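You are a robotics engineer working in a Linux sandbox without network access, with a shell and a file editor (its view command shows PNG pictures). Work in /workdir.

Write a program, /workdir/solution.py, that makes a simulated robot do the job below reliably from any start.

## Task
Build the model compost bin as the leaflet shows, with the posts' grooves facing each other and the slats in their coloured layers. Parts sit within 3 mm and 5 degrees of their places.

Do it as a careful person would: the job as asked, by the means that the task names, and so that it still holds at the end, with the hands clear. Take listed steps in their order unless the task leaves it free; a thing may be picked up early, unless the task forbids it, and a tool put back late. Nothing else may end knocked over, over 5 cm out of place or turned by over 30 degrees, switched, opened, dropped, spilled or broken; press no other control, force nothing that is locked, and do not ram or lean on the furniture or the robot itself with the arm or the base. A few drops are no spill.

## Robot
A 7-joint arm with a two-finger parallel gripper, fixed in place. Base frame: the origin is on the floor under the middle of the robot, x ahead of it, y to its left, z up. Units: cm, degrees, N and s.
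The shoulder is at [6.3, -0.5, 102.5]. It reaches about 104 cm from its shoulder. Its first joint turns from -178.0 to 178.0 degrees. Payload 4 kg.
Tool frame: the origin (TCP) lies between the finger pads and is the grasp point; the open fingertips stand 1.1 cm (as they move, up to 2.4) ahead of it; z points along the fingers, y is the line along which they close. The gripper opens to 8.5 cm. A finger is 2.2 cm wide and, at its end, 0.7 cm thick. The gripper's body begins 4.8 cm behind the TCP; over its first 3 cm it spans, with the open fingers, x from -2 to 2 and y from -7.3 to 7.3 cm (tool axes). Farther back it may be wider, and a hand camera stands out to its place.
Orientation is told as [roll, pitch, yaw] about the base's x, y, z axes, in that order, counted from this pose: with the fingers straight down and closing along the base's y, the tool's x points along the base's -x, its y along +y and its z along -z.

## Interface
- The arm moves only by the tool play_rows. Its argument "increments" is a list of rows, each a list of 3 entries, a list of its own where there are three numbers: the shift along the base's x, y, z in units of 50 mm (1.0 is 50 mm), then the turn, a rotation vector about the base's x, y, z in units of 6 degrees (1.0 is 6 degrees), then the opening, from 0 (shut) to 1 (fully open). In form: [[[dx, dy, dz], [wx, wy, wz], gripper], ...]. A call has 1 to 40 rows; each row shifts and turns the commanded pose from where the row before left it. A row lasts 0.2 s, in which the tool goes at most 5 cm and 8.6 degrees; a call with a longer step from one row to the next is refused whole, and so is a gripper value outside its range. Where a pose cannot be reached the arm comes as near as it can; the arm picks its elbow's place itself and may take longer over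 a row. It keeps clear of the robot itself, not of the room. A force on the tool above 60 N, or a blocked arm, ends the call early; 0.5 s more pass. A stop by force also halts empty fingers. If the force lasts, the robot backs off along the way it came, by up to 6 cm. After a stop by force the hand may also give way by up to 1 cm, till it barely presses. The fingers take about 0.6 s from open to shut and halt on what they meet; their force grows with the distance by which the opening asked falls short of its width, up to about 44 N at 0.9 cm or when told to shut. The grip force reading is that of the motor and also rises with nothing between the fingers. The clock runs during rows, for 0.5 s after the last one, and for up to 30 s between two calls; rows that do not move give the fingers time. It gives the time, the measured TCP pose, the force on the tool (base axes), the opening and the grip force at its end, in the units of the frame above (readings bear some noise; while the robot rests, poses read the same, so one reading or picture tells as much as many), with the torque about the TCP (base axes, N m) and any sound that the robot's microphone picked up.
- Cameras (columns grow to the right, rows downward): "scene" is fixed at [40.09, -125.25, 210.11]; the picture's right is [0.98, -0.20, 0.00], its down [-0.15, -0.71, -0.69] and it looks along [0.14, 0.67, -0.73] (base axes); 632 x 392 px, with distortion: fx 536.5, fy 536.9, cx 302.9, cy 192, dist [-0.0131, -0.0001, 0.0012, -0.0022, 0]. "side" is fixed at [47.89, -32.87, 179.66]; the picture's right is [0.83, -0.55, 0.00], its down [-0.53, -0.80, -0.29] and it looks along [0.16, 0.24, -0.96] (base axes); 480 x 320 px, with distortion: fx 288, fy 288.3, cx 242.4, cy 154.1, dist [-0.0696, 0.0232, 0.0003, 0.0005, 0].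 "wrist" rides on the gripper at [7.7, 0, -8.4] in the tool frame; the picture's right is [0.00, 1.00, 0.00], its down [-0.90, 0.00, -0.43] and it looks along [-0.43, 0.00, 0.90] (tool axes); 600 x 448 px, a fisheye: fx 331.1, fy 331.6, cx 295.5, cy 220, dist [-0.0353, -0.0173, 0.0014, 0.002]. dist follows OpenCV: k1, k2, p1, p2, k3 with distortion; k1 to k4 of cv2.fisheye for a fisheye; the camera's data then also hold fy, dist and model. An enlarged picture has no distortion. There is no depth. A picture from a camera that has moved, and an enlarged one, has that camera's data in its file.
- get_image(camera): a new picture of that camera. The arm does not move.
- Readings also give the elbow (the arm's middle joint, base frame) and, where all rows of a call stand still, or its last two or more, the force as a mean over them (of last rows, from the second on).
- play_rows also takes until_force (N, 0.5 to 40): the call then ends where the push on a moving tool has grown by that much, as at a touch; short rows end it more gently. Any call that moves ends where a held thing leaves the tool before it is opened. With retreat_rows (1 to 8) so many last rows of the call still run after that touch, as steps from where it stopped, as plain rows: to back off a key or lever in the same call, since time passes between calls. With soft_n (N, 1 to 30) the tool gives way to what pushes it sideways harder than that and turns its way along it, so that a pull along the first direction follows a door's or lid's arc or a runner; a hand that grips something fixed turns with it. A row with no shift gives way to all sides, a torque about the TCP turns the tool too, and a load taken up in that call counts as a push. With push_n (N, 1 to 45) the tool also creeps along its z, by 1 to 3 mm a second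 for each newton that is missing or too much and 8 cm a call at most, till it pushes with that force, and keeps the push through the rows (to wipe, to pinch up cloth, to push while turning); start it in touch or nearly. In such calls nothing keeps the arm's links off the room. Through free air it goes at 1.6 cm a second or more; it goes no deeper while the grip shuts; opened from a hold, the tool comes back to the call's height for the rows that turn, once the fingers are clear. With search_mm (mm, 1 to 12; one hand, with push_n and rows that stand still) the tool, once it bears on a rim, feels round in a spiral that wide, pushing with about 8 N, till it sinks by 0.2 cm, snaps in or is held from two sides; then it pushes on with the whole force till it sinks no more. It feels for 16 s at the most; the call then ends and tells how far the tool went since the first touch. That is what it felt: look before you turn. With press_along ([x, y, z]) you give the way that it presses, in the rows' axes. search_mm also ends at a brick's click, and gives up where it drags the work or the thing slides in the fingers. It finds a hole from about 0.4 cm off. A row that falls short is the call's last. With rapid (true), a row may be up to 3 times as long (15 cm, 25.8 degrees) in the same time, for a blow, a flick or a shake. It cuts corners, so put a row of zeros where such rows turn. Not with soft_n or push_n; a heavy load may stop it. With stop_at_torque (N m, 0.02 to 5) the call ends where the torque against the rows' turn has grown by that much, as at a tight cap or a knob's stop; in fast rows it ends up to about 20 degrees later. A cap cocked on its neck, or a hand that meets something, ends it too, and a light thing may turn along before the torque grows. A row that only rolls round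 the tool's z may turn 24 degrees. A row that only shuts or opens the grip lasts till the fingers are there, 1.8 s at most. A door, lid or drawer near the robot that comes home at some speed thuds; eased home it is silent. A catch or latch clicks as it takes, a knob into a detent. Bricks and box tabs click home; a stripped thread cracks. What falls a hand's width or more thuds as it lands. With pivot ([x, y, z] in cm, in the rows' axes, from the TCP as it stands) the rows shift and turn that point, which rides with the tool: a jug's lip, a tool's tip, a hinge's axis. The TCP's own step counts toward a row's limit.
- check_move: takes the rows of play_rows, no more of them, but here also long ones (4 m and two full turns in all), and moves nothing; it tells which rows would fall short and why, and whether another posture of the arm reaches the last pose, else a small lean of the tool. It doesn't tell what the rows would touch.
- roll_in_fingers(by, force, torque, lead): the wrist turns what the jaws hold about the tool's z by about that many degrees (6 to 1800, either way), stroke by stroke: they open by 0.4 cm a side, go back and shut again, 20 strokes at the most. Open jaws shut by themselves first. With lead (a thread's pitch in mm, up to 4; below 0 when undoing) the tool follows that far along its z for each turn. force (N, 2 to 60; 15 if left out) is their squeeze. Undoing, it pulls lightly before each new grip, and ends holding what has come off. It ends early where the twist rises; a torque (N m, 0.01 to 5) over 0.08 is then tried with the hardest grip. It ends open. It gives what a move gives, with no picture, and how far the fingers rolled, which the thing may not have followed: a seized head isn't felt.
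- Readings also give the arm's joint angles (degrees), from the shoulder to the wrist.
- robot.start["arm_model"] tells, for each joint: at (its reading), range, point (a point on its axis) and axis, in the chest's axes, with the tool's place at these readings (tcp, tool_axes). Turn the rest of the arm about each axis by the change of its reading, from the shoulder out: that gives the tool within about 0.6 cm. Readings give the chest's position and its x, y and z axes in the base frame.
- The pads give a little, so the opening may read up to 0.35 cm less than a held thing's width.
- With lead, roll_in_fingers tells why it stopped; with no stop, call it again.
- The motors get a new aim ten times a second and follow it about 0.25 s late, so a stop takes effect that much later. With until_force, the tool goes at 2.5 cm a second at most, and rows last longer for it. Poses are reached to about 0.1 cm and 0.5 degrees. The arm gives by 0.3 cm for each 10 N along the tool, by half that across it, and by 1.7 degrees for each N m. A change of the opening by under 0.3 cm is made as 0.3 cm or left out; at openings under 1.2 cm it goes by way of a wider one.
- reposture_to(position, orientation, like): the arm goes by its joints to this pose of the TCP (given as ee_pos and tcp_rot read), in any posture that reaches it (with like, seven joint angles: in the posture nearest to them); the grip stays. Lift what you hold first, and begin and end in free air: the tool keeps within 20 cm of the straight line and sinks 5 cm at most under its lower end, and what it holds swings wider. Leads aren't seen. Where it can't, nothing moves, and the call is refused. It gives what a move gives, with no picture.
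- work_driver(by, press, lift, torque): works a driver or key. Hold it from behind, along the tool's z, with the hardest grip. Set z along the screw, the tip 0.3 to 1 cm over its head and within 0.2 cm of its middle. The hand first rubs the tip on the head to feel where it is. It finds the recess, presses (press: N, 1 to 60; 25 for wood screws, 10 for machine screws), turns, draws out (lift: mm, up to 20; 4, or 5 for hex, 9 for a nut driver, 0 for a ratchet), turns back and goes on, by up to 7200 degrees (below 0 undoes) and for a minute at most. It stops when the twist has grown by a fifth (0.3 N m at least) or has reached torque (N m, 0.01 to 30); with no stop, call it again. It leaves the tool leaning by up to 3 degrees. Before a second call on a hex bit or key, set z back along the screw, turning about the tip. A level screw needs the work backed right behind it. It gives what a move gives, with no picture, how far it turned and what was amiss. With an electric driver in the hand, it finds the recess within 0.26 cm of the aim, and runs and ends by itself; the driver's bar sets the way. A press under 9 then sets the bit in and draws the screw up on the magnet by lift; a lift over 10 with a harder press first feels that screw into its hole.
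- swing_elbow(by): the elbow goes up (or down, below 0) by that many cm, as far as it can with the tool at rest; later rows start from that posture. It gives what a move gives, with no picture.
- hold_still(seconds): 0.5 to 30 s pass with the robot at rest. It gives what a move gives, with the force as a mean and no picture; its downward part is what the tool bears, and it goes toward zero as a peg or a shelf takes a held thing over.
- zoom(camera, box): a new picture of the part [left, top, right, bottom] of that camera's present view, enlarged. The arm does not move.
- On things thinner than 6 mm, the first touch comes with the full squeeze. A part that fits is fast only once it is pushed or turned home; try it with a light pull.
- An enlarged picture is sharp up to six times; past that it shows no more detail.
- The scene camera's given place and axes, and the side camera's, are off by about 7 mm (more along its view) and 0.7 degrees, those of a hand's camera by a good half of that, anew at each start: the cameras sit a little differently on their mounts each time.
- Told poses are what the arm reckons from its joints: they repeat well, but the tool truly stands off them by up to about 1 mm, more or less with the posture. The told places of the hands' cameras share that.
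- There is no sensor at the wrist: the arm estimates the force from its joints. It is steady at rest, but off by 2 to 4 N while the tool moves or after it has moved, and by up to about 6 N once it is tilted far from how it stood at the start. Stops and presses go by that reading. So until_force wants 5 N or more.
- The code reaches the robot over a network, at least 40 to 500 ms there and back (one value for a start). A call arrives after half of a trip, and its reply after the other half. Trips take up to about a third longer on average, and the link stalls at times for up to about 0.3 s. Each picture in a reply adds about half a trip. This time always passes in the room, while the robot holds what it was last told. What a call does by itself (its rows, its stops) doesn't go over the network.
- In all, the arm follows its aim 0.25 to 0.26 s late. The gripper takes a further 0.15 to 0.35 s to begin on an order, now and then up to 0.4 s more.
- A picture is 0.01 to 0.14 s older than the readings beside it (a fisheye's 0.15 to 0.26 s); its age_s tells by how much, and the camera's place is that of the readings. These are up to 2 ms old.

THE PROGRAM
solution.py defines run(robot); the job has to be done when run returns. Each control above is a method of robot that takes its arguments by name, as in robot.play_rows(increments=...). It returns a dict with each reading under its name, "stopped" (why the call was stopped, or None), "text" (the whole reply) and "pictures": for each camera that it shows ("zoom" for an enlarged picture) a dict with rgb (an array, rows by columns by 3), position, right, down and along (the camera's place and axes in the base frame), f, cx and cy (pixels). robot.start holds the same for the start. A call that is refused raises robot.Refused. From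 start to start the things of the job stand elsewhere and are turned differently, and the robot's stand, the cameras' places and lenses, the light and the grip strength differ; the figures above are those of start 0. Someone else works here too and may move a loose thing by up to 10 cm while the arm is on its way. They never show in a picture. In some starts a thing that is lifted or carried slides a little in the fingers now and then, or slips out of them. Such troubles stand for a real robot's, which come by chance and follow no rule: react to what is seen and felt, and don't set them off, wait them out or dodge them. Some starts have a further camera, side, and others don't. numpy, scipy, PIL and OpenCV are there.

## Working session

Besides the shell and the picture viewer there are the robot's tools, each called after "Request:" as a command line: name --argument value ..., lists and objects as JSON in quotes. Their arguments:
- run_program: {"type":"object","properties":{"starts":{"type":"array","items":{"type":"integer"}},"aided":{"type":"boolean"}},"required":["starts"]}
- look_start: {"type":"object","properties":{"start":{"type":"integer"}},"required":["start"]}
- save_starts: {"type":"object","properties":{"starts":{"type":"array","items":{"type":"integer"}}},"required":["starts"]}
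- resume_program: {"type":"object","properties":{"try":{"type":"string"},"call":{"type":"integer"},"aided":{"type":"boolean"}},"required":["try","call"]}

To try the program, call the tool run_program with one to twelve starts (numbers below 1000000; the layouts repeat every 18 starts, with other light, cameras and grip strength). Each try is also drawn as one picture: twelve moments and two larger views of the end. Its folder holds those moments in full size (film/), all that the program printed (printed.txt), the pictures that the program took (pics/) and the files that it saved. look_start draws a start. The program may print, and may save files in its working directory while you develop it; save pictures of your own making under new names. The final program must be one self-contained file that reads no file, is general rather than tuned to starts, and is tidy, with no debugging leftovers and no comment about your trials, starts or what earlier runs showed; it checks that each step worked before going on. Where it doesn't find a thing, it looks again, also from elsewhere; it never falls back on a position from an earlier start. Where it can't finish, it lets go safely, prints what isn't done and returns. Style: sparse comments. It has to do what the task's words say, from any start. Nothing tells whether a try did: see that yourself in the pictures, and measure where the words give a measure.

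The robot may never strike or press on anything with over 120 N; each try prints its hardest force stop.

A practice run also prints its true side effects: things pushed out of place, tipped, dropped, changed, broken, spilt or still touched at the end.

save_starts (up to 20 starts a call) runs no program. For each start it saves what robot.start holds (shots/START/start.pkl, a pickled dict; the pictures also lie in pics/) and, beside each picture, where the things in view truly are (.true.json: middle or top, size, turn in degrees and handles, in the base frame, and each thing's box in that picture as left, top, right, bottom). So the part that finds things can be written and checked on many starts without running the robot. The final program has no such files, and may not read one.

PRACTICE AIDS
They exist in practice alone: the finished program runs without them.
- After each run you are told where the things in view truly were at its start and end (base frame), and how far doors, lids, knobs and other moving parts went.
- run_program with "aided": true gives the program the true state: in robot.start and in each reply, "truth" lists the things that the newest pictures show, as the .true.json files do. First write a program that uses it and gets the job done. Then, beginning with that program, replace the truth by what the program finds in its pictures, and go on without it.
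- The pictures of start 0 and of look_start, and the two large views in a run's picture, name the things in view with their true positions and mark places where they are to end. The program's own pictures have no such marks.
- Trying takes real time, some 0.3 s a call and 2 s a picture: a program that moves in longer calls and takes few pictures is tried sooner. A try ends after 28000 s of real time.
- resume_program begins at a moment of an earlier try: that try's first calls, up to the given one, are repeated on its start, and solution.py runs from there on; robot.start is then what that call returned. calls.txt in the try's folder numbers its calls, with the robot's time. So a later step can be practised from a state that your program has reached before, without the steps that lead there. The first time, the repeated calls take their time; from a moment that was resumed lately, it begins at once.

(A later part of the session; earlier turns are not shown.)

```bash
cd /workdir && cat src/g_job.py
```

```text
# ---------------------------------------------------------------- choosing the next move

STAGES = [[('post', k) for k in range(4)], [('tube',)], *[[('slat', k, layer) for k in range(4)] for layer in range(3)],
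          [('lid',)], [('thermometer',)]]
LIFT = {'post': 2.5, 'tube': 2.5, 'slat': 3.8, 'lid': 2.5, 'thermometer': 2.5}
LYING = {'post': ry(90), 'tube': ry(90), 'slat': rx(90), 'lid': rz(0), 'thermometer': ry(90 - REST_TILT)}
REGRASP, HARD, DEAD_END, ANY_COST = 8.0, 24.0, 45.0, 80.0
Drag = namedtuple('Drag', 'at shift')


class Site:
    """Where a part goes: the landmarks that fix the place, how deep the part sinks in, and the cost from there on."""

    def __init__(self, goal, depth=0.0, landmarks=(), key=None, settled=None):
        self.goal, self.depth, self.landmarks, self.key, self.settled, self.cost = goal, depth, landmarks, key, settled or goal, 0.0

    def goals(self, kind):
        return self.goal() @ (yaws(4) if kind == 'post' and not self.key else TWINS[kind])


def upright_at(point, heading):
    return pose(point, rz(heading))


def recess(kind, T, depth, key=None, posture=np.eye(4)):
    mouth = Part(kind, T)
    return Site(lambda: upright_at(mouth.T[:3, 3] - depth * UP, bearing(mouth.T[:3, 0])) @ posture, depth, [mouth], key)


def reach_of(part):
    return norm((part.middle - SHOULDER)[:2])


def handled(part):
    """The pose to take a part in: a far slat is tipped towards the robot within the play of its slot."""
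    away = carry(inv(part.T), SHOULDER)[1]
    if part.kind != 'slat' or not part.upright or abs(away) < 69:
        return part.T
    return part.T @ pose(0.55 * UP, rx(-4 * np.sign(away))) @ pose(-0.55 * UP)


def label(key):
    return '%s slat' % COLOURS[key[2]] if key[0] == 'slat' else key[0]


class Planner(Finder):
    def __init__(self, robot):
        super().__init__(robot)
        self.failed_grasps, self.rescues = [], 3

    def site(self, key):
        kind, base = key[0], self.base.T
        level = base[2, 3]
        if kind == 'post':
            a, b = CORNERS[key[1]]
            return recess('socket', base @ pose([PITCH * a, PITCH * b, 0], rz(90 * key[1])), SOCKET_DEPTH, key)
        if kind == 'tube':
            return recess('hole', base, SOCKET_DEPTH, key)
        if kind == 'slat':
            posts = [self.built['post', k % 4] for k in (key[1], key[1] + 1)]

            def in_grooves():
                a, b = carry(posts[0].T, [0.8, 0, POST_H]), carry(posts[1].T, [0, 0.8, POST_H])
                return upright_at([*(a + b)[:2] / 2, level + SLAT_H * key[2]], bearing(b - a))

            return Site(in_grooves, POST_H - SOCKET_DEPTH - SLAT_H * key[2], posts, key)
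        tube = self.built['tube',]
        height, depth = (POST_H, TUBE_H - POST_H) if kind == 'lid' else (TUBE_H, STEM_L)
        return Site(lambda: upright_at([*carry(tube.T, TUBE_H * UP)[:2], level - SOCKET_DEPTH + height], bearing(base[:3, 0])),
                    depth, [tube], key)

    def to_do(self):
        return [key for keys in STAGES for key in keys if key not in self.built]

    def open_sites(self):
        keys = next((keys for keys in STAGES if any(k not in self.built for k in keys)), [])
        return [self.site(k) for k in keys if k not in self.built]

    def adopt(self):
        """Counts the loose parts that sit in their places as built."""
        for site, part in itertools.product(self.open_sites(), self.loose):
            if part.name == label(site.key) and part in self.loose and site.key not in self.built:
                goal, T = site.goal(), part.T
                if part.kind == 'slat':  # the grooves hide its ends, and leave it no play lengthwise
                    T = shifted(T, -np.clip(carry(inv(goal), part.middle)[0], -1.2, 1.2) * goal[:3, 0])
                off = Solids(placed(goal, part.shape.solids)).distances(carry(T, part.shape.skin)).min(0).max()
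                if off < 0.4 and (part.kind != 'post' or norm(difference(goal, T)[1]) < 5):
                    log('  adopted', site.key, '%.2f' % off, np.r_[difference(nearest(site.goals(part.kind), part.T), part.T)])  #DBG
                    self.loose.remove(part)
                    self.built[site.key], part.T = part, T
                    return self.adopt()

    def things(self, part):
        return [s for p in self.parts() if p is not part and p.kind not in FLAT for s in p.solids()]

    def room_for(self, part, axes):
        """The part's pose with these axes on the roomiest free place, if there is any."""
        holes = [s for r in self.recesses() for s in r.solids(0.6)] if part.kind == 'thermometer' else []
        things, T, found = Solids(self.things(part) + holes), resting(part.shape, axes), []
        for flat in self.flats()[part.kind not in ('post', 'tube'):]:
            for step in itertools.product(np.linspace(-0.8, 0.8, 9), np.linspace(-0.8, 0.8, 9), [0]):
                place = carry(flat.T, step * flat.shape.solids[0][1])
                points = carry(shifted(T, place), part.shape.skin)
                room = things.gap(points, 8.0) if over(flat, points, -0.2).all() else 0
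                if room > 1.0:
                    found.append((self.hazard(place) + strain(pose(place + 5 * UP, attitude(0))) - room / 2, place))
        return shifted(T, min(found, key=lambda f: f[0])[1]) if found else None

    def empty_recesses(self, part):
        things = Solids(self.things(part))
        return [r for r in self.recesses() if r.kind == RECESSES[part.kind] and things.gap(r.skin + UP) > 0.8]

    def rests(self, part):
        """Sites to put a part down and take it anew, each list a step further from the bin."""
        if part.kind in RECESSES:
            empty = sorted(self.empty_recesses(part), key=lambda r: abs(reach_of(r) - 52))
            yield [recess(r.kind, r.T, SLOT_DEPTH) for r in empty[:4]]
            if part.kind == 'slat' or part.T[2, 2] < -0.9:
                on_end = resting(part.shape, ry(-90) if part.kind == 'slat' else rx(180))
                yield [recess(r.kind, r.T, SLOT_DEPTH, None, on_end) for r in empty]
        sites = []
        for heading in range(0, {'slat': 180, 'lid': 90}.get(part.kind, 360), 30):
            T = self.room_for(part, rz(heading) @ LYING[part.kind])
            if T is not None:
                sites.append(Site(lambda T=T: T))
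                if part.kind == 'thermometer' and part.T[2, 2] < -0.5:
                    tip_up = T @ pose(-DIAL_R * T[2, :3] * [1, 1, 0]) @ turned(ry(REST_TILT + 10)) @ pose(DIAL_R * T[2, :3] * [1, 1, 0])
                    tip_up = raised(tip_up, carry(T, part.shape.skin)[:, 2].min() - carry(tip_up, part.shape.skin)[:, 2].min())
                    sites.append(Site(lambda T=tip_up: T, settled=lambda T=T: T))
        yield sites

    def clearance(self, part, T):
        """How far a part must rise from T to come free."""
        world, points = self.world(part), carry(T, part.shape.skin)
        return next((h for h in np.arange(LIFT[part.kind], 12, 0.5) if world.gap(points + h * UP) > 0.1), LIFT[part.kind])

    def transfer(self, part, T, sites, bound):
        """Cost, grasp, goal and site of the cheapest move of a part from T, or as it is held."""
        options = [(goal, site) for site in sites if site.cost < bound for goal in site.goals(part.kind)]
        if not options:
            return None
        world, grasps = self.world(part), GRASPS[part.kind]
        if T is None:
            grasps, lift, around = Grasp(inv(self.grip)[None], [self.arm.width], np.zeros(1)), 0, None
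        else:
            lift, around = self.clearance(part, T), world.plus(placed(T, part.shape.solids))
            for failed in self.failed_grasps:
                unlike = norm((T @ grasps.G - failed) * [3, 3, 3, 0.5], axis=(1, 2))
                grasps = grasps._replace(cost=grasps.cost + 6 * np.exp(-unlike ** 2))
        best = best_transfer(T, lift, grasps, [goal for goal, _ in options], [site.cost for _, site in options],
                             sites[0].depth, around, world, bound)
        return best and (*best[:2], *options[best[2]])

    def journey(self, part, T, sites, direct=True):
        """The first move of the cheapest way to one of the sites, with as many rests as it takes."""
        levels = [sites]
        best = self.transfer(part, T, sites, ANY_COST) if direct else None
        rests = self.rests(part)
        while not best or best[0] > REGRASP * len(levels):
            level = next(rests, None)
            if level is None:
                break
            for rest in level:
                onward = DEAD_END
                for later in levels:
                    onward = (self.transfer(part, rest.settled(), later, onward) or [onward])[0]
                rest.cost = REGRASP + onward
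            levels.append(level)
            best = self.transfer(part, T, level, best[0] if best else ANY_COST) or best
        return best

    def make_room(self, stuck):
        """A move that takes a slat away from a part that the hand cannot get at, or frees a near slot for a parked one."""
        def distance(thing):
            return reach_of(thing) if stuck.parked else Solids(thing.solids()).gap(stuck.skin, 30.0)

        slats = [p for p in self.loose if p.kind == 'slat' and p.upright and p is not stuck and (stuck.parked or distance(p) < 9)]
        for slat in sorted(slats, key=distance):
            sites = []
            for r in self.empty_recesses(slat):
                if distance(r) > distance(slat) + 3:
                    sites.append(recess(r.kind, r.T, SLOT_DEPTH))
                    sites[-1].cost = 40 / distance(r)
            move = self.transfer(slat, handled(slat), sites, ANY_COST)
            if move:
                return slat, move
        return None

    def free_shifts(self, part):
        """The shifts that a low part can make on its floor, the most promising first."""
        world, points, found = self.world(part), part.skin + 0.3 * UP, []
        things, least = Solids(self.things(part)), min(0.1, world.gap(points) - 0.05)
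        if least < -0.3 or np.ptp(points[:, 2]) > 4:
            return []
        for way in unit(ring(1, 0, 18)[:, 0]):
            for length in range(1, 15):
                shift = length * way
                if (world.gap(points + shift) < least or self.floor(part.middle + shift + way) != self.floor(part.middle)
                        or way[0] < 0 and (points + shift)[:, 0].min() < self.front()):
                    break
                if length % 2 == 0:
                    room = things.gap(points + shift, 7.0) + things.gap(part.middle[None] + shift, 9.0)
                    found.append((length / 3 - room + self.hazard(part.middle + shift) / 5, shift))
        return [shift for _, shift in sorted(found, key=lambda f: f[0])]

    def drag_for(self, part, sites):
        """How the shut fingertips can draw a part to where the hand gets at it."""
        world, length = self.world(part), np.ptp(part.shape.skin, axis=0).argmax()
        spots = part.middle + np.outer([0, -2, 2, -4, 4] if part.kind == 'slat' else [0], part.T[:3, length]) + 5 * UP
        if part.kind == 'thermometer':
            spots = carry(part.T, [[0, 0, DIAL_H / 2]]) + 5 * UP
        spots = spots - np.outer(Solids(part.solids()).hit(spots, -UP), UP)
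        leans, tries = range(-40, 41, 10), 12
        poses = np.array([raised(backed(pose(spot, attitude(heading, lean)), fingertip(0)), 1.1 * abs(np.sin(np.radians(lean))))
                          for spot in spots for heading in range(0, 360, 15) for lean in leans])
        costs = effort(poses, BACK_OFF) + norm(poses[:, :2, 3] - part.middle[:2], axis=1) / 4
        poses = [poses[k] for k in np.argsort(costs) if costs[k] < ANY_COST
                 and cramped(world, [backed(poses[k], d) for d in (0, 2.5, BACK_OFF)], 0) < 2]
        for shift in self.free_shifts(part):
            at = next((T for T in poses if strain(shifted(T, shift)) < 4 and cramped(
                world, line(T, shifted(T, shift), shifted(T, shift + 4 * UP)), 0) < 2), None)
            if at is not None:
                if self.journey(part, shifted(part.T, 0.85 * shift), sites):
                    return Drag(at, shift)
                tries -= 1
            if not tries:
                break
        return None

    def rescue(self):
        """A move that gets the thermometer out of a corner that the finished bin would close."""
        part = next((p for p in self.loose if p.kind == 'thermometer'), None)
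        if not part or not self.rescues or any(key[0] == 'slat' for key in self.built):
            return None
        loose, built, rests = self.loose, self.built, next(self.rests(part))
        self.loose, self.built = [part], dict(built)
        for key in self.to_do()[:-1]:
            self.built[key] = Part(key[0], self.site(key).goal())
        easy = (self.journey(part, part.T, self.open_sites()) or [HARD])[0] < HARD
        for rest in [] if easy else rests:
            rest.cost = (self.transfer(part, rest.settled(), self.open_sites(), HARD) or [HARD])[0]
        self.loose, self.built = loose, built
        move = None if easy else self.transfer(part, part.T, rests, ANY_COST)
        self.rescues -= bool(move)
        return move and (part, move)

    def plan(self):
        """The part to move next and its move; stray parts go first, then the hardest to reach."""
        sites = self.open_sites()
        parts = sorted((p for p in self.loose if p.name == label(sites[0].key)),
                       key=lambda p: (not over(self.base, p.middle), p.upright, -reach_of(p)))
        if not parts:
            self.unsure = True
            raise Trouble('no %s is in view' % label(sites[0].key))
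        for part in parts:
            move = self.journey(part, handled(part), sites)
            if move and part.parked and move[3].cost > DEAD_END:
                continue
            move = move or self.drag_for(part, sites)
            if move:
                return part, move
        plan = self.make_room(parts[0])
        if not plan:
            self.lose(parts[0])
            raise Trouble('the hand cannot get at the %s' % parts[0].name)
        return plan


# ---------------------------------------------------------------- picking and placing

# The points of each part that enter first, and how far they may be off.
LEADING = {'post': (rectangle(1.2, 1.2, 0), 0.08), 'tube': ([[0, 0, 0]], 0.08), 'lid': ([[0, 0, 0]], 0.12),
           'slat': (rectangle(6.35, 0.3, 0), 0.18), 'thermometer': ([[0, 0, -STEM_L]], 0.25)}
PROBES = [(0, 0), (0, 0), (1, 0), (-1, 0), (0, 0.7), (0, -0.7), (2, 0), (-2, 0)]
MAX_SETBACKS, MAX_IDLE_STEPS = 5, 24


class Job(Planner):
    def pick(self, part, grasp):
        """Returns False, with the hand empty, if the part has to be planned for again."""
        arm = self.arm
        arm.set_opening(grasp.width + PLAY)
        if self.inspect(handled(part) @ grasp.G, [part]) > 1.0:
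            return False
        seen_from, at = arm.tool, handled(part) @ grasp.G
        self.travel(backed(at, BACK_OFF))
        if norm(difference(seen_from, arm.tool)[0]) > 4:
            known, change = part.T, self.measure(part)
            if change is None or change > 0.6:
                self.lose(part)
                return False
            part.T = known

        def give_up(reason):
            arm.set_opening(grasp.width + PLAY)
            self.held = None
            self.failed_grasps.append(at)
            self.lose(part)
            arm.move(backed(arm.aim, BACK_OFF), pace=1.5)
            raise Trouble(reason % part.name)

        to_the_floor = 0.22 if grasp.width in (SLAT_H, 2 * STEM_R) else 0.0
        if not arm.follow([raised(at, -to_the_floor)], 0.5, until_force=12):
            give_up('the hand met something on the way to the %s')
        arm.set_opening(0)
        log('  closed', arm.width, arm.reply['finger_force'], arm.force, np.r_[difference(at, arm.tool)])  #DBG
        if not max(0.1, grasp.width - 0.45) < arm.width < grasp.width + 0.25:
            give_up('the fingers missed the %s')
        self.held, self.grip = part, pose(carry(inv(arm.tool), at[:3, 3]) * [1, 0, 1]) @ inv(grasp.G)
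        arm.loaded, part.parked = True, False
        way_out = self.clearance(part, part.T) * (handled(part)[:3, 2] if part.upright else UP)
        if not arm.follow([shifted(arm.aim, way_out)], 0.5, until_force=25):
            give_up('the %s did not come up with the hand')
        return True

    def drag(self, part, at, shift):
        arm = self.arm
        arm.set_opening(0)
        self.travel(backed(at, BACK_OFF))
        self.lose(part)
        arm.follow([at, raised(at, -0.25)], 0.5, until_force=6)
        log('  touch', np.r_[difference(at, arm.tool)], arm.force)  #DBG
        if norm(difference(at, arm.tool)[0]) < 0.6:
            arm.follow([shifted(arm.aim, shift)], 0.5, push_n=7, press_along=[0, 0, -1])
            log('  dragged', shift, np.r_[difference(at, arm.tool)], arm.force)  #DBG
            arm.aim, part.T = arm.tool, shifted(part.T, shift)
        arm.move(raised(arm.aim, 4.0), pace=1.5)

    def lower(self, goal, depth):
        """Feels the held part in through the mouth and down; returns how high over its seat it stopped."""
        arm, middle = self.arm, self.held.shape.middle
        sag = arm.tool[2, 3] - arm.aim[2, 3]

        def height(tool):
            return (carry(tool @ self.grip, middle) - carry(goal, middle))[2]

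        for level in [*np.arange(depth - 0.45, 0.5, -1.6), -0.25]:
            free = arm.follow([raised(arm.aim, level - height(arm.aim) - sag)], 0.3, until_force=14)
            log('    h %.2f' % level, np.r_[difference(arm.aim, arm.tool)], arm.force, arm.reply['wrist_torque'])  #DBG
            if not free or height(arm.tool) - level > 0.22:
                break
        return height(arm.tool)

    def square_up(self, goal, depth):
        """Presses a slat on the tops of its posts, which sets it level and at a known height in the fingers."""
        arm = self.arm
        rest = shifted(goal, depth * UP + 0.78 * unit((goal[:3, 3] - self.base.middle) * [1, 1, 0]))
        self.travel(raised(rest, 1.5) @ inv(self.grip))
        if arm.follow([raised(arm.aim, -2.8)], 0.3, until_force=14):
            raise Trouble('the slat found no rest on its posts')
        log('   squared', (arm.tool @ self.grip - rest)[:3, 3], arm.force)  #DBG
        self.grip = inv(arm.tool) @ pose([*(arm.tool @ self.grip)[:2, 3], rest[2, 3]], rest[:3, :3])
        arm.move(raised(arm.aim, 2.0), pace=1.5)
        self.measure_grip(levelled=True)

    def insert(self, site, goal):
        arm, part = self.arm, self.held
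        points, play = LEADING[part.kind]
        if slant(goal[:3, 2]) > 5:
            points = part.shape.skin[carry(resting(part.shape, goal[:3, :3]), part.shape.skin)[:, 2] < 0.05]
        for attempt, probe in enumerate(PROBES):
            if site.landmarks:
                self.inspect(raised(goal, site.depth) @ inv(self.grip), site.landmarks)
            else:
                self.travel(raised(goal, 3) @ inv(self.grip))
            steady = self.measure_grip() and not attempt
            goal = nearest(site.goals(part.kind), goal)
            if not clear(line(raised(goal, site.depth) @ inv(self.grip), goal @ inv(self.grip)),
                         hand_skin(arm.width), self.world(), -0.25):
                raise Trouble('the %s has shifted too far in the fingers' % part.name)
            steady = upset(self, steady)  #DBG
            if part.kind == 'slat' and site.key and not steady:
                self.square_up(goal, site.depth)
            above = raised(goal, site.depth + 0.8) @ inv(self.grip)
            above = shifted(above, rz(bearing(above[:3, 1]) - 90) @ [*probe, 0] * play)
            self.travel(above)
            if site.landmarks:
                arm.settle(above, carry(self.grip, points), 0.3 * play)
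            short = self.lower(goal, site.depth)
            log('  lowered to %.2f' % short, probe)  #DBG
            if short < np.clip(0.4 * site.depth, 0.5, 0.9):
                return goal
            arm.follow([raised(arm.aim, above[2, 3] + 3.0 - arm.aim[2, 3])], 0.6)
            self.measure_grip()
        raise Trouble('the %s does not go in' % part.name)

    def release(self, T, rise):
        arm = self.arm
        arm.follow([raised(arm.aim, max(0.0, arm.tool[2, 3] - arm.aim[2, 3] - 0.05))])
        self.held.T, self.held, self.slack = T, None, 0.0
        arm.set_opening(arm.width + 1.0)
        arm.move(raised(arm.aim, rise), pace=1.5)

    def place(self, goal, site):
        """Puts the held part in a site, and looks at how it sits."""
        part = self.held
        part.hints = [part.T, goal]
        goal = self.insert(site, goal)
        tool = self.arm.tool
        self.release(site.settled() @ inv(site.goal()) @ goal, max(4.0, site.depth + 1.5) if part.kind == 'slat' else 4.0)
        part.parked = site.cost > DEAD_END
        if site.key:
            self.inspect(tool, [part], fitted=True)
            self.adopt()
        if part in self.loose:
            self.lose(part)

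    def let_go(self):
        """Lowers the held part till it touches, and opens the hand."""
        arm, part = self.arm, self.held
        low = carry(arm.aim, self.load())[:, 2].min()
        arm.follow([raised(arm.aim, TABLE - 0.3 - low)], 0.5, until_force=8)
        self.release(arm.tool @ self.grip, 4.0)
        self.lose(part)

    def put_down(self, anywhere):
        part, move = self.held, None
        if not anywhere:
            self.measure_grip()
            move = self.journey(part, None, self.open_sites(), False)
        note_move(self, part, move)  #DBG
        if move:
            return self.place(*move[2:])
        T = self.room_for(part, (self.arm.tool @ self.grip)[:3, :3])
        if T is not None:
            self.travel(raised(T, 3 + self.slack) @ inv(self.grip))
        self.let_go()

    def withdraw(self):
        """Raises the hand clear, and finds out whether it still holds its part."""
        arm, part = self.arm, self.held
        arm.loaded = False
        arm.follow([arm.aim] * 3)
        if part and arm.width < 0.1:
            part.hints, part.T, self.held = [part.T] + part.hints[-1:], arm.tool @ self.grip, None
            self.lose(part)
        if self.held:
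            arm.loaded = True
            arm.follow([raised(arm.aim, self.clearance(part, arm.tool @ self.grip))], 0.6, until_force=25)
        else:
            above = lifted(arm.aim, arm.aim[2, 3] + TABLE + 20 - carry(arm.aim, self.body())[:, 2].min())
            arm.follow([raised(arm.aim, 2.0)] + ([] if above is None else [above]), 2.0, until_force=25)

    def step(self):
        self.refresh()
        self.adopt()
        save_state(self)  #DBG
        if self.open_sites():
            part, move = self.rescue() or self.plan()
            note_move(self, part, move)  #DBG
            if isinstance(move, Drag):
                self.drag(part, *move)
            elif self.pick(part, move[1]):
                self.place(*move[2:])

    def build(self):
        """Works through the leaflet; returns why it gave up, if it did."""
        setbacks, idle, least, reason = 0, 0, len(self.to_do()), 'no headway'
        restore(self)  #DBG
        while self.to_do() and setbacks <= MAX_SETBACKS and idle <= MAX_IDLE_STEPS:
            try:
                if setbacks:
                    self.withdraw()
                if self.held:
                    self.put_down(setbacks > 2)
                else:
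                    self.step()
                setbacks = 0
            except (Trouble, self.robot.Refused) as trouble:
                log('TROUBLE', trouble, 't', self.arm.reply['time_s'], 'call', DBG['calls'], self.arm.tool[:3, 3])  #DBG
                print('trouble:', trouble)  #DBG
                setbacks, reason = setbacks + 1, trouble
            idle, least = (0, len(self.to_do())) if len(self.to_do()) < least else (idle + 1, least)
        return reason

    def finish(self):
        for action in (self.withdraw, lambda: self.held and self.let_go(), self.withdraw):
            with contextlib.suppress(Trouble, self.robot.Refused):
                action()


def run(robot):
    robot = start_log(robot)  #DBG
    job = Job(robot)
    try:  #DBG
        reason = job.build()
        job.finish()
    finally:  #DBG
        end_log(job)  #DBG
    if job.to_do():
        print('Not done (%s): %s' % (reason, ', '.join(map(label, job.to_do()))))
```

```bash
cd /workdir && cat src/f_scene.py
```

```text
# ---------------------------------------------------------------- looking at the table

# Spreads of a guessed pose, along and about three axes.
RESTING = np.array([0.6, 0.6, 0.06, 0.3, 0.3, 6.0])
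FITTED = np.array([0.6, 0.6, 0.15, 0.6, 0.6, 6.0])
IN_GROOVES = np.array([0.02, 0.3, 0.3, 0.3, 2.0, 1.0])
FREE = np.array([1.0, 1.0, 1.0, 10.0, 10.0, 10.0])
IN_HAND = np.array([0.5, 0.04, 0.5, 0.5, 5.0, 0.5])
LEVELLED = np.array([0.5, 0.04, 0.03, 0.5, 0.3, 0.5])
FLAT = ('base', 'rack', 'tray')
TABLE_TOP = block((20, 130), (-100, 100), (60, TABLE))
KIT = {('lid', None): 1, ('tube', None): 1, ('post', None): 4, **{('slat', c): 4 for c in COLOURS}, ('thermometer', None): 1}
RECESSES = {'post': 'socket', 'tube': 'hole', 'slat': 'slot'}
MARKS = {
    'post': np.array(rectangle(1.4, 1.4, POST_H) + rectangle(0.7, 0.7, POST_H)),
    'tube': ring(1.25, TUBE_H, 8)[:, 0],
    'slat': strokes(rectangle(6.6, 0.4, SLAT_H), 1.5)[:, 0],
    'lid': np.r_[ring(2.3, LID_H + COLLAR_H, 12)[:, 0], strokes(rectangle(8.8, 8.8, LID_H), 6)[:, 0]],
    'thermometer': np.r_[ring(DIAL_R, DIAL_H / 2, 8)[:, 0], np.outer([-2, -4, -6, -7], UP)],
    'socket': strokes(rectangle(1.5, 1.5, 0), 1.0)[:, 0],
    'hole': ring(1.4, 0, 12)[:, 0],
    'slot': strokes(rectangle(6.6, 0.5, 0), 1.5)[:, 0],
}


def marks(part):
    """The points of a part that a picture must show to measure it."""
    whole = part.kind in RECESSES and not part.upright or part.kind not in MARKS
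    return part.skin[::5] if whole else carry(part.T, MARKS[part.kind])


def over(part, points, margin=0.0):
    """Whether points lie above a flat part."""
    return (np.abs(carry(inv(part.T), points)[..., :2]) < part.shape.solids[0][1][:2] + margin).all(-1)


def along(axis):
    return rz(bearing(axis)) @ ry(slant(axis))


class Scene:
    """The robot's knowledge of the table, and the means to look at it."""

    def __init__(self, robot):
        self.robot, self.arm = robot, Arm(robot)
        self.mount, self.calibrated = np.zeros(6), False
        self.lens = View(robot.get_image(camera='wrist')['pictures']['wrist'], self.mount)
        keep_shot(robot.last['pictures']['wrist'], self)  #DBG
        self.camera = inv(self.arm.tool) @ self.lens.told
        self.base, self.fixtures, self.loose, self.built, self.homes = None, [], [], {}, []
        self.held = self.grip = self.white = None
        self.lost, self.unsure, self.slack = {}, True, 0.0

    def parts(self):
        return [p for p in [self.base, *self.fixtures, *self.loose, *self.built.values()] if p and p is not self.held]

    def flats(self):
        return [p for p in self.parts() if p.kind in FLAT]

    def screens(self, *without):
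        return [s for p in self.parts() if p not in without for s in p.solids(0.03 if p.kind in FLAT else 0.08)]

    def back(self):
        """Where the leaflet may begin, behind the boards."""
        return max([p.skin[:, 0].max() for p in self.fixtures], default=82.0) + 3

    def front(self):
        """How near to the robot the table is sure to come."""
        return max(p.skin[:, 0].min() for p in self.fixtures if p.kind in FLAT) - 4

    def world(self, *without):
        """Everything the hand must avoid."""
        solids = [TABLE_TOP] + placed(pose([self.back(), 0, TABLE], ry(-48)), [block((0, 40), (-45, 40), (-20, 0))])
        return Solids(solids + [s for p in self.parts() if p not in without
                                for s in p.solids(0.25 if p.kind in ('post', 'tube', 'holder') and p.upright else 0.0)])

    def floor(self, point):
        flats = [p for p in self.parts() if (p.kind in FLAT or p.kind == 'lid') and over(p, point)]
        return max([p.T[2, 3] + (LID_H if p.kind == 'lid' else 0) for p in flats], default=TABLE)

    def hazard(self, points):
        """How bad it is if the held part falls here: near the table's edge, off the boards, or into the bin."""
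        boards = np.concatenate([p.skin for p in self.flats()])
        outside = np.maximum(boards.min(0) + [11, 5, 0] - points, points - boards.max(0) + 4)[..., :2].max(-1).clip(0)
        return (outside / 3) ** 2 + 4 * over(self.base, points, -3.5) * bool(self.held and self.held.kind == 'slat')

    def lose(self, part):
        """Takes a part off the map, to be looked for round its last pose."""
        self.loose = [p for p in self.loose if p is not part]
        self.built = {key: p for key, p in self.built.items() if p is not part}
        self.lost[part.name], part.hints = part, [part.T] + part.hints[:2]

    def load(self):
        return carry(self.grip, self.held.shape.skin) if self.held else np.zeros((0, 3))

    def body(self):
        """The hand and its load, which may hang farther out by `slack`."""
        return np.concatenate([hand_skin(self.arm.width)] + [self.load() + s * UP for s in {0.0, self.slack}])

    def travel(self, goal):
        start, body, world = self.arm.tool, self.body(), self.world()
        way = start, goal, body, world, min(1.5, 0.8 * min(world.gap(carry(T, body)) for T in (start, goal)))
        ceiling = max([p.skin[:, 2].max() + 2.5 for p in self.parts()] + [TABLE + 18])
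        path = hop(*way) or self.held and low_route(*way, self.load(), self.hazard) or high_route(*way, ceiling)
        if not path:
            raise Trouble('no clear way for the arm')
        note_path(self, path)  #DBG
        pace = 3.0 if self.held else 4.5
        if len(path) > 3:
            self.arm.move(*path[:-1], pace=pace)
            self.arm.raise_elbow()
            path = path[-1:]
        self.arm.move(*path, pace=3.0)

    def in_the_way(self, tool, with_load=True):
        load = placed(tool @ self.grip, self.held.shape.solids, 0.08) if self.held and with_load else []
        return placed(tool, hand_solids(self.arm.width), 0.1 if with_load else 0.0) + load

    def lens_at(self, tool):
        self.lens.told = tool @ self.camera
        return self.lens.remount(self.mount)

    def picture(self, points=None, margin=0.8, with_load=True):
        """A picture of the hand camera, enlarged round the points if there are any."""
        if points is None:
            shot = self.robot.get_image(camera='wrist')['pictures']['wrist']
        else:
            lens = self.lens_at(self.arm.tool)
            uv = np.clip(lens.project(points), 0, lens.size)
            half = np.clip(np.ptp(uv, axis=0).max() / 2 + margin * lens.scale(points).max(), 50, lens.size.min() / 2 - 1)
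            centre = np.clip((uv.min(0) + uv.max(0)) / 2, half, lens.size - half)
            box = [int(x) for x in np.r_[centre - half, centre + half]]
            shot = self.robot.zoom(camera='wrist', box=box)['pictures']['zoom']
        keep_shot(shot, self)  #DBG
        return View(shot, self.mount, self.in_the_way(self.arm.tool, with_load), self.white)

    def facing(self, point, axes, distance, side=0.0):
        """The tool pose that has the point in the middle of the free part of the picture."""
        return pose(point - axes @ (self.camera[:3, 3] + [-0.19 * distance, side, 0.98 * distance]), axes)

    def views_of(self, points, stances, margin=0.8):
        """Enlarged pictures from stances given as heading (from the robot's), lean, side step and distance."""
        centre, world, views = points.mean(0), self.world(), []
        for heading, lean, side, distance in stances:
            for change, more in itertools.product((0, 10, -10, 20, -20, 30), (0, -3, 3, -6, 7)):
                turn = bearing(centre - SHOULDER) + heading
                T = self.facing(centre, attitude(turn, lean + change * np.cos(np.radians(heading))), distance + more, side)
                if strain(T) < 2 and world.gap(carry(T, self.body())) > 2.5:
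                    self.travel(T)
                    views.append(self.picture(points, margin))
                    break
        if not views:
            raise Trouble('no place to look from')
        return views

    def vantage(self, tool, landmarks, skip=0):
        """A pose near `tool`, turned like it, from which the landmarks are in plain view."""
        points = np.concatenate([marks(p) for p in landmarks]) + 0.12 * UP
        ahead, body, world = unit(tool[:3, 0] * [1, 1, 0]), self.body(), self.world()
        axes, screens = np.stack([ahead, np.cross(UP, ahead), UP]), self.screens(*landmarks)
        steps = itertools.product((0, -4, 4, -8, -13), (0, 3.5, -3.5, 7, -7, 12, -12, 18, -18), (2.5, 5, 8, 11, 15, 20))
        found = []
        for step in sorted(steps, key=norm):
            if len(found) > skip and norm(step) / 40 > sorted(f[0] for f in found)[skip]:
                break
            T = shifted(tool, np.array(step) @ axes)
            if strain(T) > 3.5:
                continue
            lens = self.lens_at(T)
            hidden = ~lens.covers(lens.project(points), 12) | Solids(screens + self.in_the_way(T)).hide(lens.eye, points)
            cost = norm(step) / 40 + 2.5 * hidden.mean() + (max(0, slant(lens.eye - points.mean(0)) - 20) / 40) ** 2
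            if self.held:
                cost += step[2] / 40 + self.hazard(carry(T, self.load().mean(0))) / 20
            if world.gap(carry(T, body)) > 1.8:
                found.append((cost, T))
        if len(found) <= skip:
            raise Trouble('no place to look from')
        return sorted(found, key=lambda f: f[0])[skip][1]

    def judge(self, part, views, found, others):
        """Edges confirm a part only as far as its colour is there too."""
        T, share = found
        if part.material not in ALIKE or part in self.built.values():
            return T, share
        colour = colour_share(views, part.material, part.shape, T, others)
        log('        colour %s %.2f edges %.2f' % (part.name, colour, share))  #DBG
        return T, share * min(1.0, 0.1 + colour / 0.7)

    def refit(self, part, views, span=0.6, turns=(0,), sigma=RESTING, twins=yaws(1)):
        """Best pose of a part near its believed one, and how well the pictures confirm it."""
        others = self.screens(part, *(self.flats() if part.kind in RECESSES.values() else ()))
        frame = pose(marks(part).mean(0), rz(bearing(part.T[:3, 0])))
        if part.kind in FLAT or part.kind in RECESSES.values():
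            sigma = sigma * [1, 1, 0, 0, 0, 1]
        guesses = [frame @ turned(rz(a)) @ inv(frame) @ part.T @ S for a in turns for S in twins]
        step = max(0.05, span / 12)
        guesses = [part.T] + scan(views, part.shape, guesses, span, step, others, min(4, len(guesses)))
        fits = [fit(views, part.shape, T, sigma, others, 2.5 * step, pose(marks(Part(part.kind, T)).mean(0), frame[:3, :3]))
                for T in guesses]
        T, share = max((self.judge(part, views, f, others) for f in fits), key=lambda f: f[1])
        show('refit ' + part.name, views, part.shape, part.T, T, others, share)  #DBG
        return T, share

    def measure(self, part, fitted=False):
        """Updates a part from an enlarged picture; returns how far it was off, or None if it is not there."""
        views = [self.picture(marks(part), 1.2)]
        built = part in self.built.values()
        twins = yaws(4 if part.kind == 'post' and part.upright and not built else 1)
        sigma = RESTING if not (fitted or built) else IN_GROOVES if part.kind == 'slat' else FITTED
        T, share = self.refit(part, views, 0.6, (0,), sigma, twins)
        if share < 0.7:
            wider = self.refit(part, views, 1.5, range(-12, 13, 3), sigma, twins)
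            T, share = wider if wider[1] > share + 0.15 else (T, share)
        # A post that is upside down, or has risen in its socket, still matches in good part.
        if share < (0.5 if part.kind != 'post' else 0.8 if fitted else 0.65 if built else 0.5):
            return None
        shift, turn = difference(part.T, T)
        part.T = T
        return norm(shift) + norm(turn) / 10

    def inspect(self, tool, landmarks, fitted=False):
        """Measures the landmarks from near a tool pose, if need be from a second place."""
        for skip in (0, 6):
            self.travel(self.vantage(tool, landmarks, skip))
            changes = [self.measure(p, fitted) for p in landmarks]
            if None not in changes:
                return max(changes)
        part = landmarks[changes.index(None)]
        self.unsure |= part not in self.loose
        if part.kind in TWINS:
            self.lose(part)
        raise Trouble('the %s is not where it was' % part.name)

    def measure_grip(self, levelled=False):
        """Finds how the held part sits between the fingers; returns whether it clearly sits as it did."""
        part, tool = self.held, self.arm.tool
        T, lens = tool @ self.grip, self.lens_at(tool)
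        lens.hand = self.in_the_way(tool, False)
        points = carry(T, lens.visible(part.shape, T, ()).mean(1))
        views = [self.picture(points, 0.5, False)]
        pads = tool @ pose([0, 0, fingertip(self.arm.width) - 1.0])
        sigma = IN_HAND * ([1, 1, 1, 6, 1, 6] if self.arm.width > 2.7 or part.kind == 'thermometer' else 1)
        if levelled:
            found, share = max((fit(views, part.shape, T @ pose([x, 0, 0]), LEVELLED, (), 0.15, pose(pads[:3, 3], T[:3, :3]))
                                for x in sorted(np.r_[-0.75:0.8:0.15], key=abs)), key=lambda f: f[1])
        else:
            found, share = fit_held(views, part.shape, T, sigma, pads)
        keep_grip(part, T, sigma, pads, found, self)  #DBG
        show('grip ' + part.name, views, part.shape, T, found, (), share, pads)  #DBG
        if share < (0.58 if part.kind in ('post', 'slat') else 0.45):
            self.slack = 3.5
            raise Trouble('cannot see how the %s is held' % part.name)
        self.grip, self.slack = inv(tool) @ found, 0.0
        shift, turn = difference(T, found)
        return share > 0.85 and norm(shift) + norm(turn) / 12 < 0.2


# ---------------------------------------------------------------- finding the parts

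ALL_ROUND = [(0, 45, 0, 24), (0, 20, 13, 23), (0, -8, 0, 24), (0, 20, -13, 23)]
WIDE_ROUND = [(0, 12, 0, 36), (0, 26, 12, 34), (0, 26, -12, 34), (0, -4, 0, 34)]
BOARD_TOP = TABLE + BOARD_H


class Finder(Scene):
    def __init__(self, robot):
        super().__init__(robot)
        self.asides = itertools.cycle((0.0, 5.0, -5.0))

    def missing(self, kind, colour=None):
        return KIT[kind, colour] - sum((p.kind, p.colour) == (kind, colour) for p in self.parts())

    def refresh(self):
        """Looks for lost parts where they were last, and failing that over the whole table."""
        if self.lost or self.unsure:
            self.arm.set_opening(FULL_OPENING)
        for part in list(self.lost.values()):
            self.unsure = self.unsure or not self.examine(part, part.middle)
        for _ in range(2):
            if self.unsure:
                self.survey(next(self.asides))
                self.unsure = any(self.missing(*k) > 0 for k in KIT)
        self.lost, self.unsure = {}, False

    def survey(self, aside):
        views = self.overview(aside)
< truncated lines 289-292 >
...(plan_view(views, t, [BOARD_TOP]) for t in ('wood', 'lid', 'post') + COLOURS).clip(0, 1)
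            found = peaks(wood, (15, 15.2), range(-45, 45, 3), 2, 0.4)
            spots = sorted((raised(T, self.base.T[2, 3] - BASE_H + BOARD_H) for T, _ in found), key=lambda T: -T[1, 3])
        for T in spots:
            views += self.views_of(carry(T, rectangle(17, 17, 0)), [
                (0, 12, 0, 42), (0, 26, 9 + aside, 40), (0, 26, -9 + aside, 40), (0, -4, 0, 40)], 1.0)
        self.fixtures = [p for p in self.fixtures if p.kind not in FLAT] + [
            p for kind, T in zip(('rack', 'tray'), spots) for p in self.confirm(kind, [(T, 1)], 0, views, 1, None, range(-4, 5), 2.0, 0.25)]
        if len(self.flats()) < 3:
            raise Trouble('the rack and the tray are not both in view')
        self.find_standing(views)
        for kind, colour in KIT:
            for _ in range(self.missing(kind, colour)):
                part = Part(kind, np.eye(4), colour)
                if not self.search(self.lost.get(part.name, part), views):
                    break
        show_all(self, views)  #DBG

    def overview(self, aside):
        views = []
        for x, y, heading in ((62, 20, 8), (64, -10, -4), (60, -38, -14)):
            axes = attitude(heading, 10)
            T = lifted(pose([x - aside, y + aside, TABLE + 50] - axes @ self.camera[:3, 3], axes), 0)
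            if not self.base and not views:
                self.arm.move(raised(self.arm.tool, max(0, TABLE + 34 - self.arm.tool[2, 3])))
                self.arm.reposture(T)
            self.travel(T)
            views.append(self.picture())
        self.white = table_white(views)
        for v in views:
            v.white = self.white
        return views

    def base_by_colour(self, views):
        zone = over(self.base, GROUND, 13.0) if self.calibrated else True
        spots = peaks(plan_view(views, 'base', [TABLE + BASE_H]) * zone, (10, 10), range(0, 90, 3), 1, 0.15)
        if not spots:
            raise Trouble('the base is not in view')
        return raised(spots[0][0], TABLE + BASE_H)

    def find_base(self, views):
        """Finds the base, and on it how the hand's camera truly sits."""
        self.base = Part('base', self.base_by_colour(views))
        close = self.views_of(carry(self.base.T, rectangle(10, 10, 0)), [
            (0, 24, 0, 33), (0, 8, 9, 32), (75, 15, 0, 32), (135, -3, 0, 31), (0, 8, -9, 32), (-75, 15, 0, 32),
            (-135, -3, 0, 31)], 1.5)
        result = calibrate(close, self.base.T, self.mount)
        log('calibration', len(close), result and (result[0], result[1][:3, 3], bearing(result[1][:3, 0]), result[2]))  #DBG
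        if result is None or result[2] > 0.04:
            raise Trouble('the base did not show well enough to calibrate the camera')
        self.mount, self.base.T, self.calibrated = result[0], result[1], True
        for v in views:
            v.remount(self.mount)

    def check_base(self, views):
        """Follows the base, with what is built on it, if it has been moved."""
        before = self.base.T
        for again in (False, True):
            if again:
                self.move_base(nearest(self.base_by_colour(views) @ yaws(4), before))
            close = self.views_of(carry(self.base.T, rectangle(10, 10, 0)), [(0, 24, 0, 36), (0, 8, 10, 35), (0, 8, -10, 35)], 3.0)
            views += close
            for span, turns in ((0.6, (0,)), (3.0, range(-8, 9, 2))):
                T, share = self.refit(self.base, close, span, turns)
                if share > (0.35 if norm(difference(before, T)[0]) < 0.3 else 0.55):
                    return self.move_base(T)
        self.move_base(before)
        raise Trouble('the base is not in view')

    def move_base(self, T):
        for part in self.built.values():
            part.T = T @ inv(self.base.T) @ part.T
        self.base.T = T

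    def confirm(self, kind, spots, height, views, count, colour=None, turns=(0,), span=0.9, least=0.5):
        """The best-fitting parts of a kind at the spots found by colour."""
        found = []
        for T, score in spots:
            part = Part(kind, raised(T, height), colour)
            near = [v for v in views if v.covers(v.project(part.middle))]
            if near and (kind in FLAT or all(norm(part.middle - p.middle) > 1.5 for p in self.parts())):
                part.T, share = self.refit(part, sorted(near, key=lambda v: -v.scale(part.middle))[:4], span, turns)
                log('      colour %.2f' % score, T[:2, 3])  #DBG
                if share > least:
                    found.append((share + score / 2, part))
        best = []
        for _, part in sorted(found, key=lambda f: -f[0]):
            if len(best) < count and all(norm(part.middle - p.middle) > 2.0 for p in best):
                best.append(part)
        return best

    def find_standing(self, views):
        """Finds the parts that stand on the boards, and remembers the recesses that hold them."""
        boards, foot = [p for p in self.fixtures if p.kind in FLAT], BOARD_TOP - SLOT_DEPTH
        zone = np.any([over(p, GROUND, 1.0) for p in boards], 0)

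        def wanted(kind, colour=None):
            return self.missing(kind, colour) * (Part(kind, None, colour).name not in self.lost)

        def standing(material, heights, half, turns, count):
            return peaks(plan_view(views, material, BOARD_TOP + np.array(heights)) * zone, half, turns, count + 1, 0.15)

        if self.missing('lid'):
            for T, score in peaks(plan_view(views, 'lid', [BOARD_TOP + LID_FOOT + LID_H]), (8.7, 8.7), range(0, 90, 3), 1, 0.4):
                self.loose += self.confirm('lid', [(T, score)], self.floor(T[:3, 3]) + LID_FOOT, views, 1, None, range(-3, 4))
        if wanted('tube'):
            self.loose += self.confirm('tube', standing('tube', (2, 5, 8, 11), (0.9, 0.9), [0], 1), foot, views, 1)
        if wanted('post'):
            spots = standing('post', (2, 5, 8), (1.1, 1.1), [0], 5)
            self.loose += self.confirm('post', spots, foot, views, wanted('post'), None, range(0, 360, 6), 1.4)
            spots = [s for s in spots if all(norm((s[0][:3, 3] - p.middle)[:2]) > 3 for p in self.loose)]
            self.fixtures += self.confirm('holder', spots, BOARD_TOP, views, 3 - len(self.fixtures))
        for colour in COLOURS:
            if wanted('slat', colour):
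                spots = standing(colour, [2.2], (6.35, 0.4), range(0, 180, 3), 4)
                self.loose += self.confirm('slat', spots, foot, views, wanted('slat', colour), colour, range(-2, 3), least=0.4)
        for part, board in itertools.product(self.loose, boards):
            if (part.kind in RECESSES and part.upright and over(board, part.middle) and part.T[2, 3] < foot + SLOT_DEPTH / 2
                    and all(norm(p.T[:2, 3] - part.T[:2, 3]) > 2 for p in self.recesses())):
                self.homes.append((RECESSES[part.kind], board.kind, inv(board.T) @ raised(part.T, SLOT_DEPTH)))

    def recesses(self):
        return [Part(kind, board.T @ T) for kind, on, T in self.homes for board in self.fixtures if board.kind == on]

    def spots(self, part, plan, count, contrast):
        """The places that stand out in a map, with those first where the part is likely to be."""
        if part.name in self.lost:
            likely = norm((GROUND - part.middle)[..., :2], axis=-1) < 15
        else:
            likely = np.any([over(p, GROUND, 4.0) for p in self.fixtures if p.kind == ('rack' if part.colour else 'tray')], 0)
        zone = np.any([over(p, GROUND, 25.0 if part.name in self.lost else 5.0) for p in self.flats()], 0)
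        found = peaks(plan * zone * (GROUND[..., 0] < self.back()) * np.where(likely, 1.0, 0.3), (1.6, 1.6), [0], count, 0.01, contrast)
        log('spots', part.name, [(T[:2, 3], round(s, 3)) for T, s in found])  #DBG
        return [T[:3, 3] for T, _ in found]

    def search(self, part, views):
        """Examines the places where the pictures show something unknown in the part's colour."""
        if part.kind == 'thermometer':
            return self.search_thermometer(part, views, 5)
        known = [s for p in self.parts() if p.material in ALIKE[part.material] for s in p.solids(0.2)]
        plan = sum(plan_view(views, part.material, [TABLE + h], known) for h in (0.8, 2.2, 3.6))
        places = self.spots(part, plan, 4, 0.3) + [part.middle] * (part.name in self.lost)
        return any(self.examine(part, place) for place in places)

    def search_thermometer(self, part, views, count):
        """Steel has no colour of its own: it shows by edges that no known thing accounts for."""
        plates = [p for p in self.parts() if p.kind in FLAT + ('lid',)]
        outlines = np.concatenate([carry(raised(p.T, -depth), p.shape.lines) for p in plates + self.recesses()
                                   for depth in np.arange(0, {'base': BASE_H, 'lid': 0}.get(p.kind, BOARD_H) + 0.3, 0.45)])
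        known = [s for p in self.parts() if p not in plates for s in p.solids(0.3)]
        cues = {v: strange_edges(v, outlines) for v in views if v.fisheye is None}
        plan = np.max([plan_view(cues, cues.get, [TABLE + h], known) for h in (1.2, 2.6, 4.0)], 0)
        if ('lid',) in self.built:
            lid = self.built['lid',]
            plan = np.where(over(lid, GROUND), plan_view(cues, cues.get, [lid.T[2, 3] + 2.4]), plan)
        return any(self.locate_thermometer(part, place) for place in self.spots(part, plan, count, 0.3))

    def keep(self, part, T, share):
        """Puts a part on the map if the pictures confirm it and it rests on something."""
        solid = skin(part.shape.solids[:1 if part.kind == 'thermometer' else None], 0.4)
        gap = Solids(self.screens() + [TABLE_TOP]).gap(carry(T, solid))
        log('   keep', part.name, '%.2f gap %.2f' % (share, gap), carry(T, part.shape.middle), T[:3, 0], T[:3, 2], true_place(self, part, T))  #DBG
        if share < 0.5 or not (-1.7 if part.kind != 'thermometer' else -0.5) < gap < 0.4:
            return False
        part.T = T
        self.loose.append(part)
        self.lost.pop(part.name, None)
        return True

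    def examine(self, part, place):
        """Looks from four sides for a part that lies any way up near a place."""
        if part.kind == 'thermometer':
            around = np.array([*place[:2], self.floor(place)]) + ring(14, 0, 8)[:, 0]
            return (self.locate_thermometer(part, part.T[:3, 3])
                    or self.search_thermometer(part, self.views_of(around, WIDE_ROUND, 0), 2))
        things = [p for p in self.parts() if p.kind not in FLAT + ('lid',)]
        alike, screens = ([s for p in things if (p.material in ALIKE[part.material]) == same for s in p.solids(0.15)]
                          for same in (True, False))
        for reach in (11.0, 9.0):
            centre = np.array([*place[:2], self.floor(place) + max(1.5, part.shape.middle[2])])
            views = self.views_of(centre + ring(reach, 0, 8)[:, 0], ALL_ROUND, 0)
            votes = [evidence(v, part.material, alike, screens) for v in views]
            found = lump(views, votes, centre, self.world())
            note_lump(self, part, views, votes, centre, found)  #DBG
            if found is None:
                return False
            place, axes = found
            if norm((place - centre)[:2]) < 4:
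                break
        return self.keep(part, *self.pose_of(part, views, votes, place, axes[0 if part.kind == 'lid' else 2]))

    def pose_of(self, part, views, votes, middle, axis):
        """Pose of a part from its rough middle and axis. Its top is up, or else away from where its foot came down."""
        shape, others = part.shape, self.screens()

        def wedged(T):
            """By how much a slat would sit deeper in a board than a slot allows at its lean."""
            points = carry(T, shape.skin)
            depth = max((p.T[2, 3] - points[over(p, points, -0.4), 2]).max(initial=0) for p in self.flats())
            return max(0.0, depth * abs(T[2, 1]) - 0.25) if part.kind == 'slat' else 0.0

        upwards = axis[2] if abs(axis[2]) > 0.5 else axis @ (middle - [*part.T[:2, 3], middle[2]] + part.T[:3, 2])
        frame = pose(middle, along(axis if upwards > 0 else -axis))
        period, posture = {'slat': (180, ry(-90)), 'tube': (1, rz(0))}.get(part.kind, (90, rz(0)))
        guesses = [frame @ turned(rz(a) @ posture) @ pose(-shape.middle) for a in range(0, period, 30)]
        covers = sorted((cover_best(views, votes, shape, T, self.floor(middle), wedged) for T in guesses), key=lambda c: -c[1])
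        twins = POST_TURNS if part.kind == 'post' else yaws(1)
        guesses = [T @ S for T, score in covers[:3] if score >= covers[0][1] - 0.3 * abs(covers[0][1]) for S in twins]
        T, share = max((self.judge(part, views, fit(views, shape, T, FREE, others, 0.4), others) for T in guesses + part.hints),
                       key=lambda f: f[1] - wedged(f[0]))
        if part.kind == 'slat' and abs(T[2, 1]) > 0.97:
            middle = carry(T, shape.middle)
            flat = shifted(resting(shape, rz(bearing(T[:3, 0])) @ rx(90)), [*middle[:2], self.floor(middle)])
            flat, flat_share = self.judge(part, views, fit(views, shape, flat, RESTING, others), others)
            if flat_share > share - 0.3 + abs(carry(flat, shape.middle) - middle)[2] / 2:
                T, share = flat, flat_share
        show('examine ' + part.name, views, shape, covers[0][0], T, others, share, always=True)  #DBG
        return T @ FLIP[part.kind] if part.kind == 'slat' and T[2, 2] < 0 else T, share

    def locate_thermometer(self, part, place):
        """Finds the thermometer, lying or standing on its dial, from the place of its head."""
        head, world, others = np.array([*place[:2], self.floor(place) + DIAL_R]), self.world(), self.screens()
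        views = self.views_of(head + ring(7.0, 0, 8)[:, 0], [(0, 22, 0, 25), (65, 0, 0, 25), (-65, 0, 0, 25)], 0)
        guesses = [raised(p.T, HOLDER_H) for p in self.fixtures if p.kind == 'holder' and norm(p.T[:2, 3] - head[:2]) < 4]
        for floor in {self.floor(head + d) for d in ring(1.5, 0, 8)[:, 0]}:
            guesses.append(pose([*head[:2], floor + DIAL_H], rx(180)))
            for heading, tilt in itertools.product(range(0, 360, 8), (14.5, 7, 0, -7, -13, 22)):
                T = pose([*head[:2], floor + DIAL_R + 0.1], rz(heading) @ ry(90 - tilt)) @ pose(-DIAL_H / 2 * UP)
                if -0.6 < world.gap(carry(T, np.outer([-3, -4, -5, -6, -7], UP))) < (0.9 if tilt else 9):
                    guesses.append(T)
        guesses = scan(views, part.shape, guesses, 2.6, 0.2, others, 6) + part.hints
        T, share = max((fit(views, part.shape, T, FREE, others, 0.4) for T in guesses), key=lambda f: f[1])
        show('thermometer', views, part.shape, guesses[0], T, others, share)  #DBG
        return norm(T[:2, 3] - head[:2]) < 5 and self.keep(part, pose(T[:3, 3], along(T[:3, 2])), share)
```

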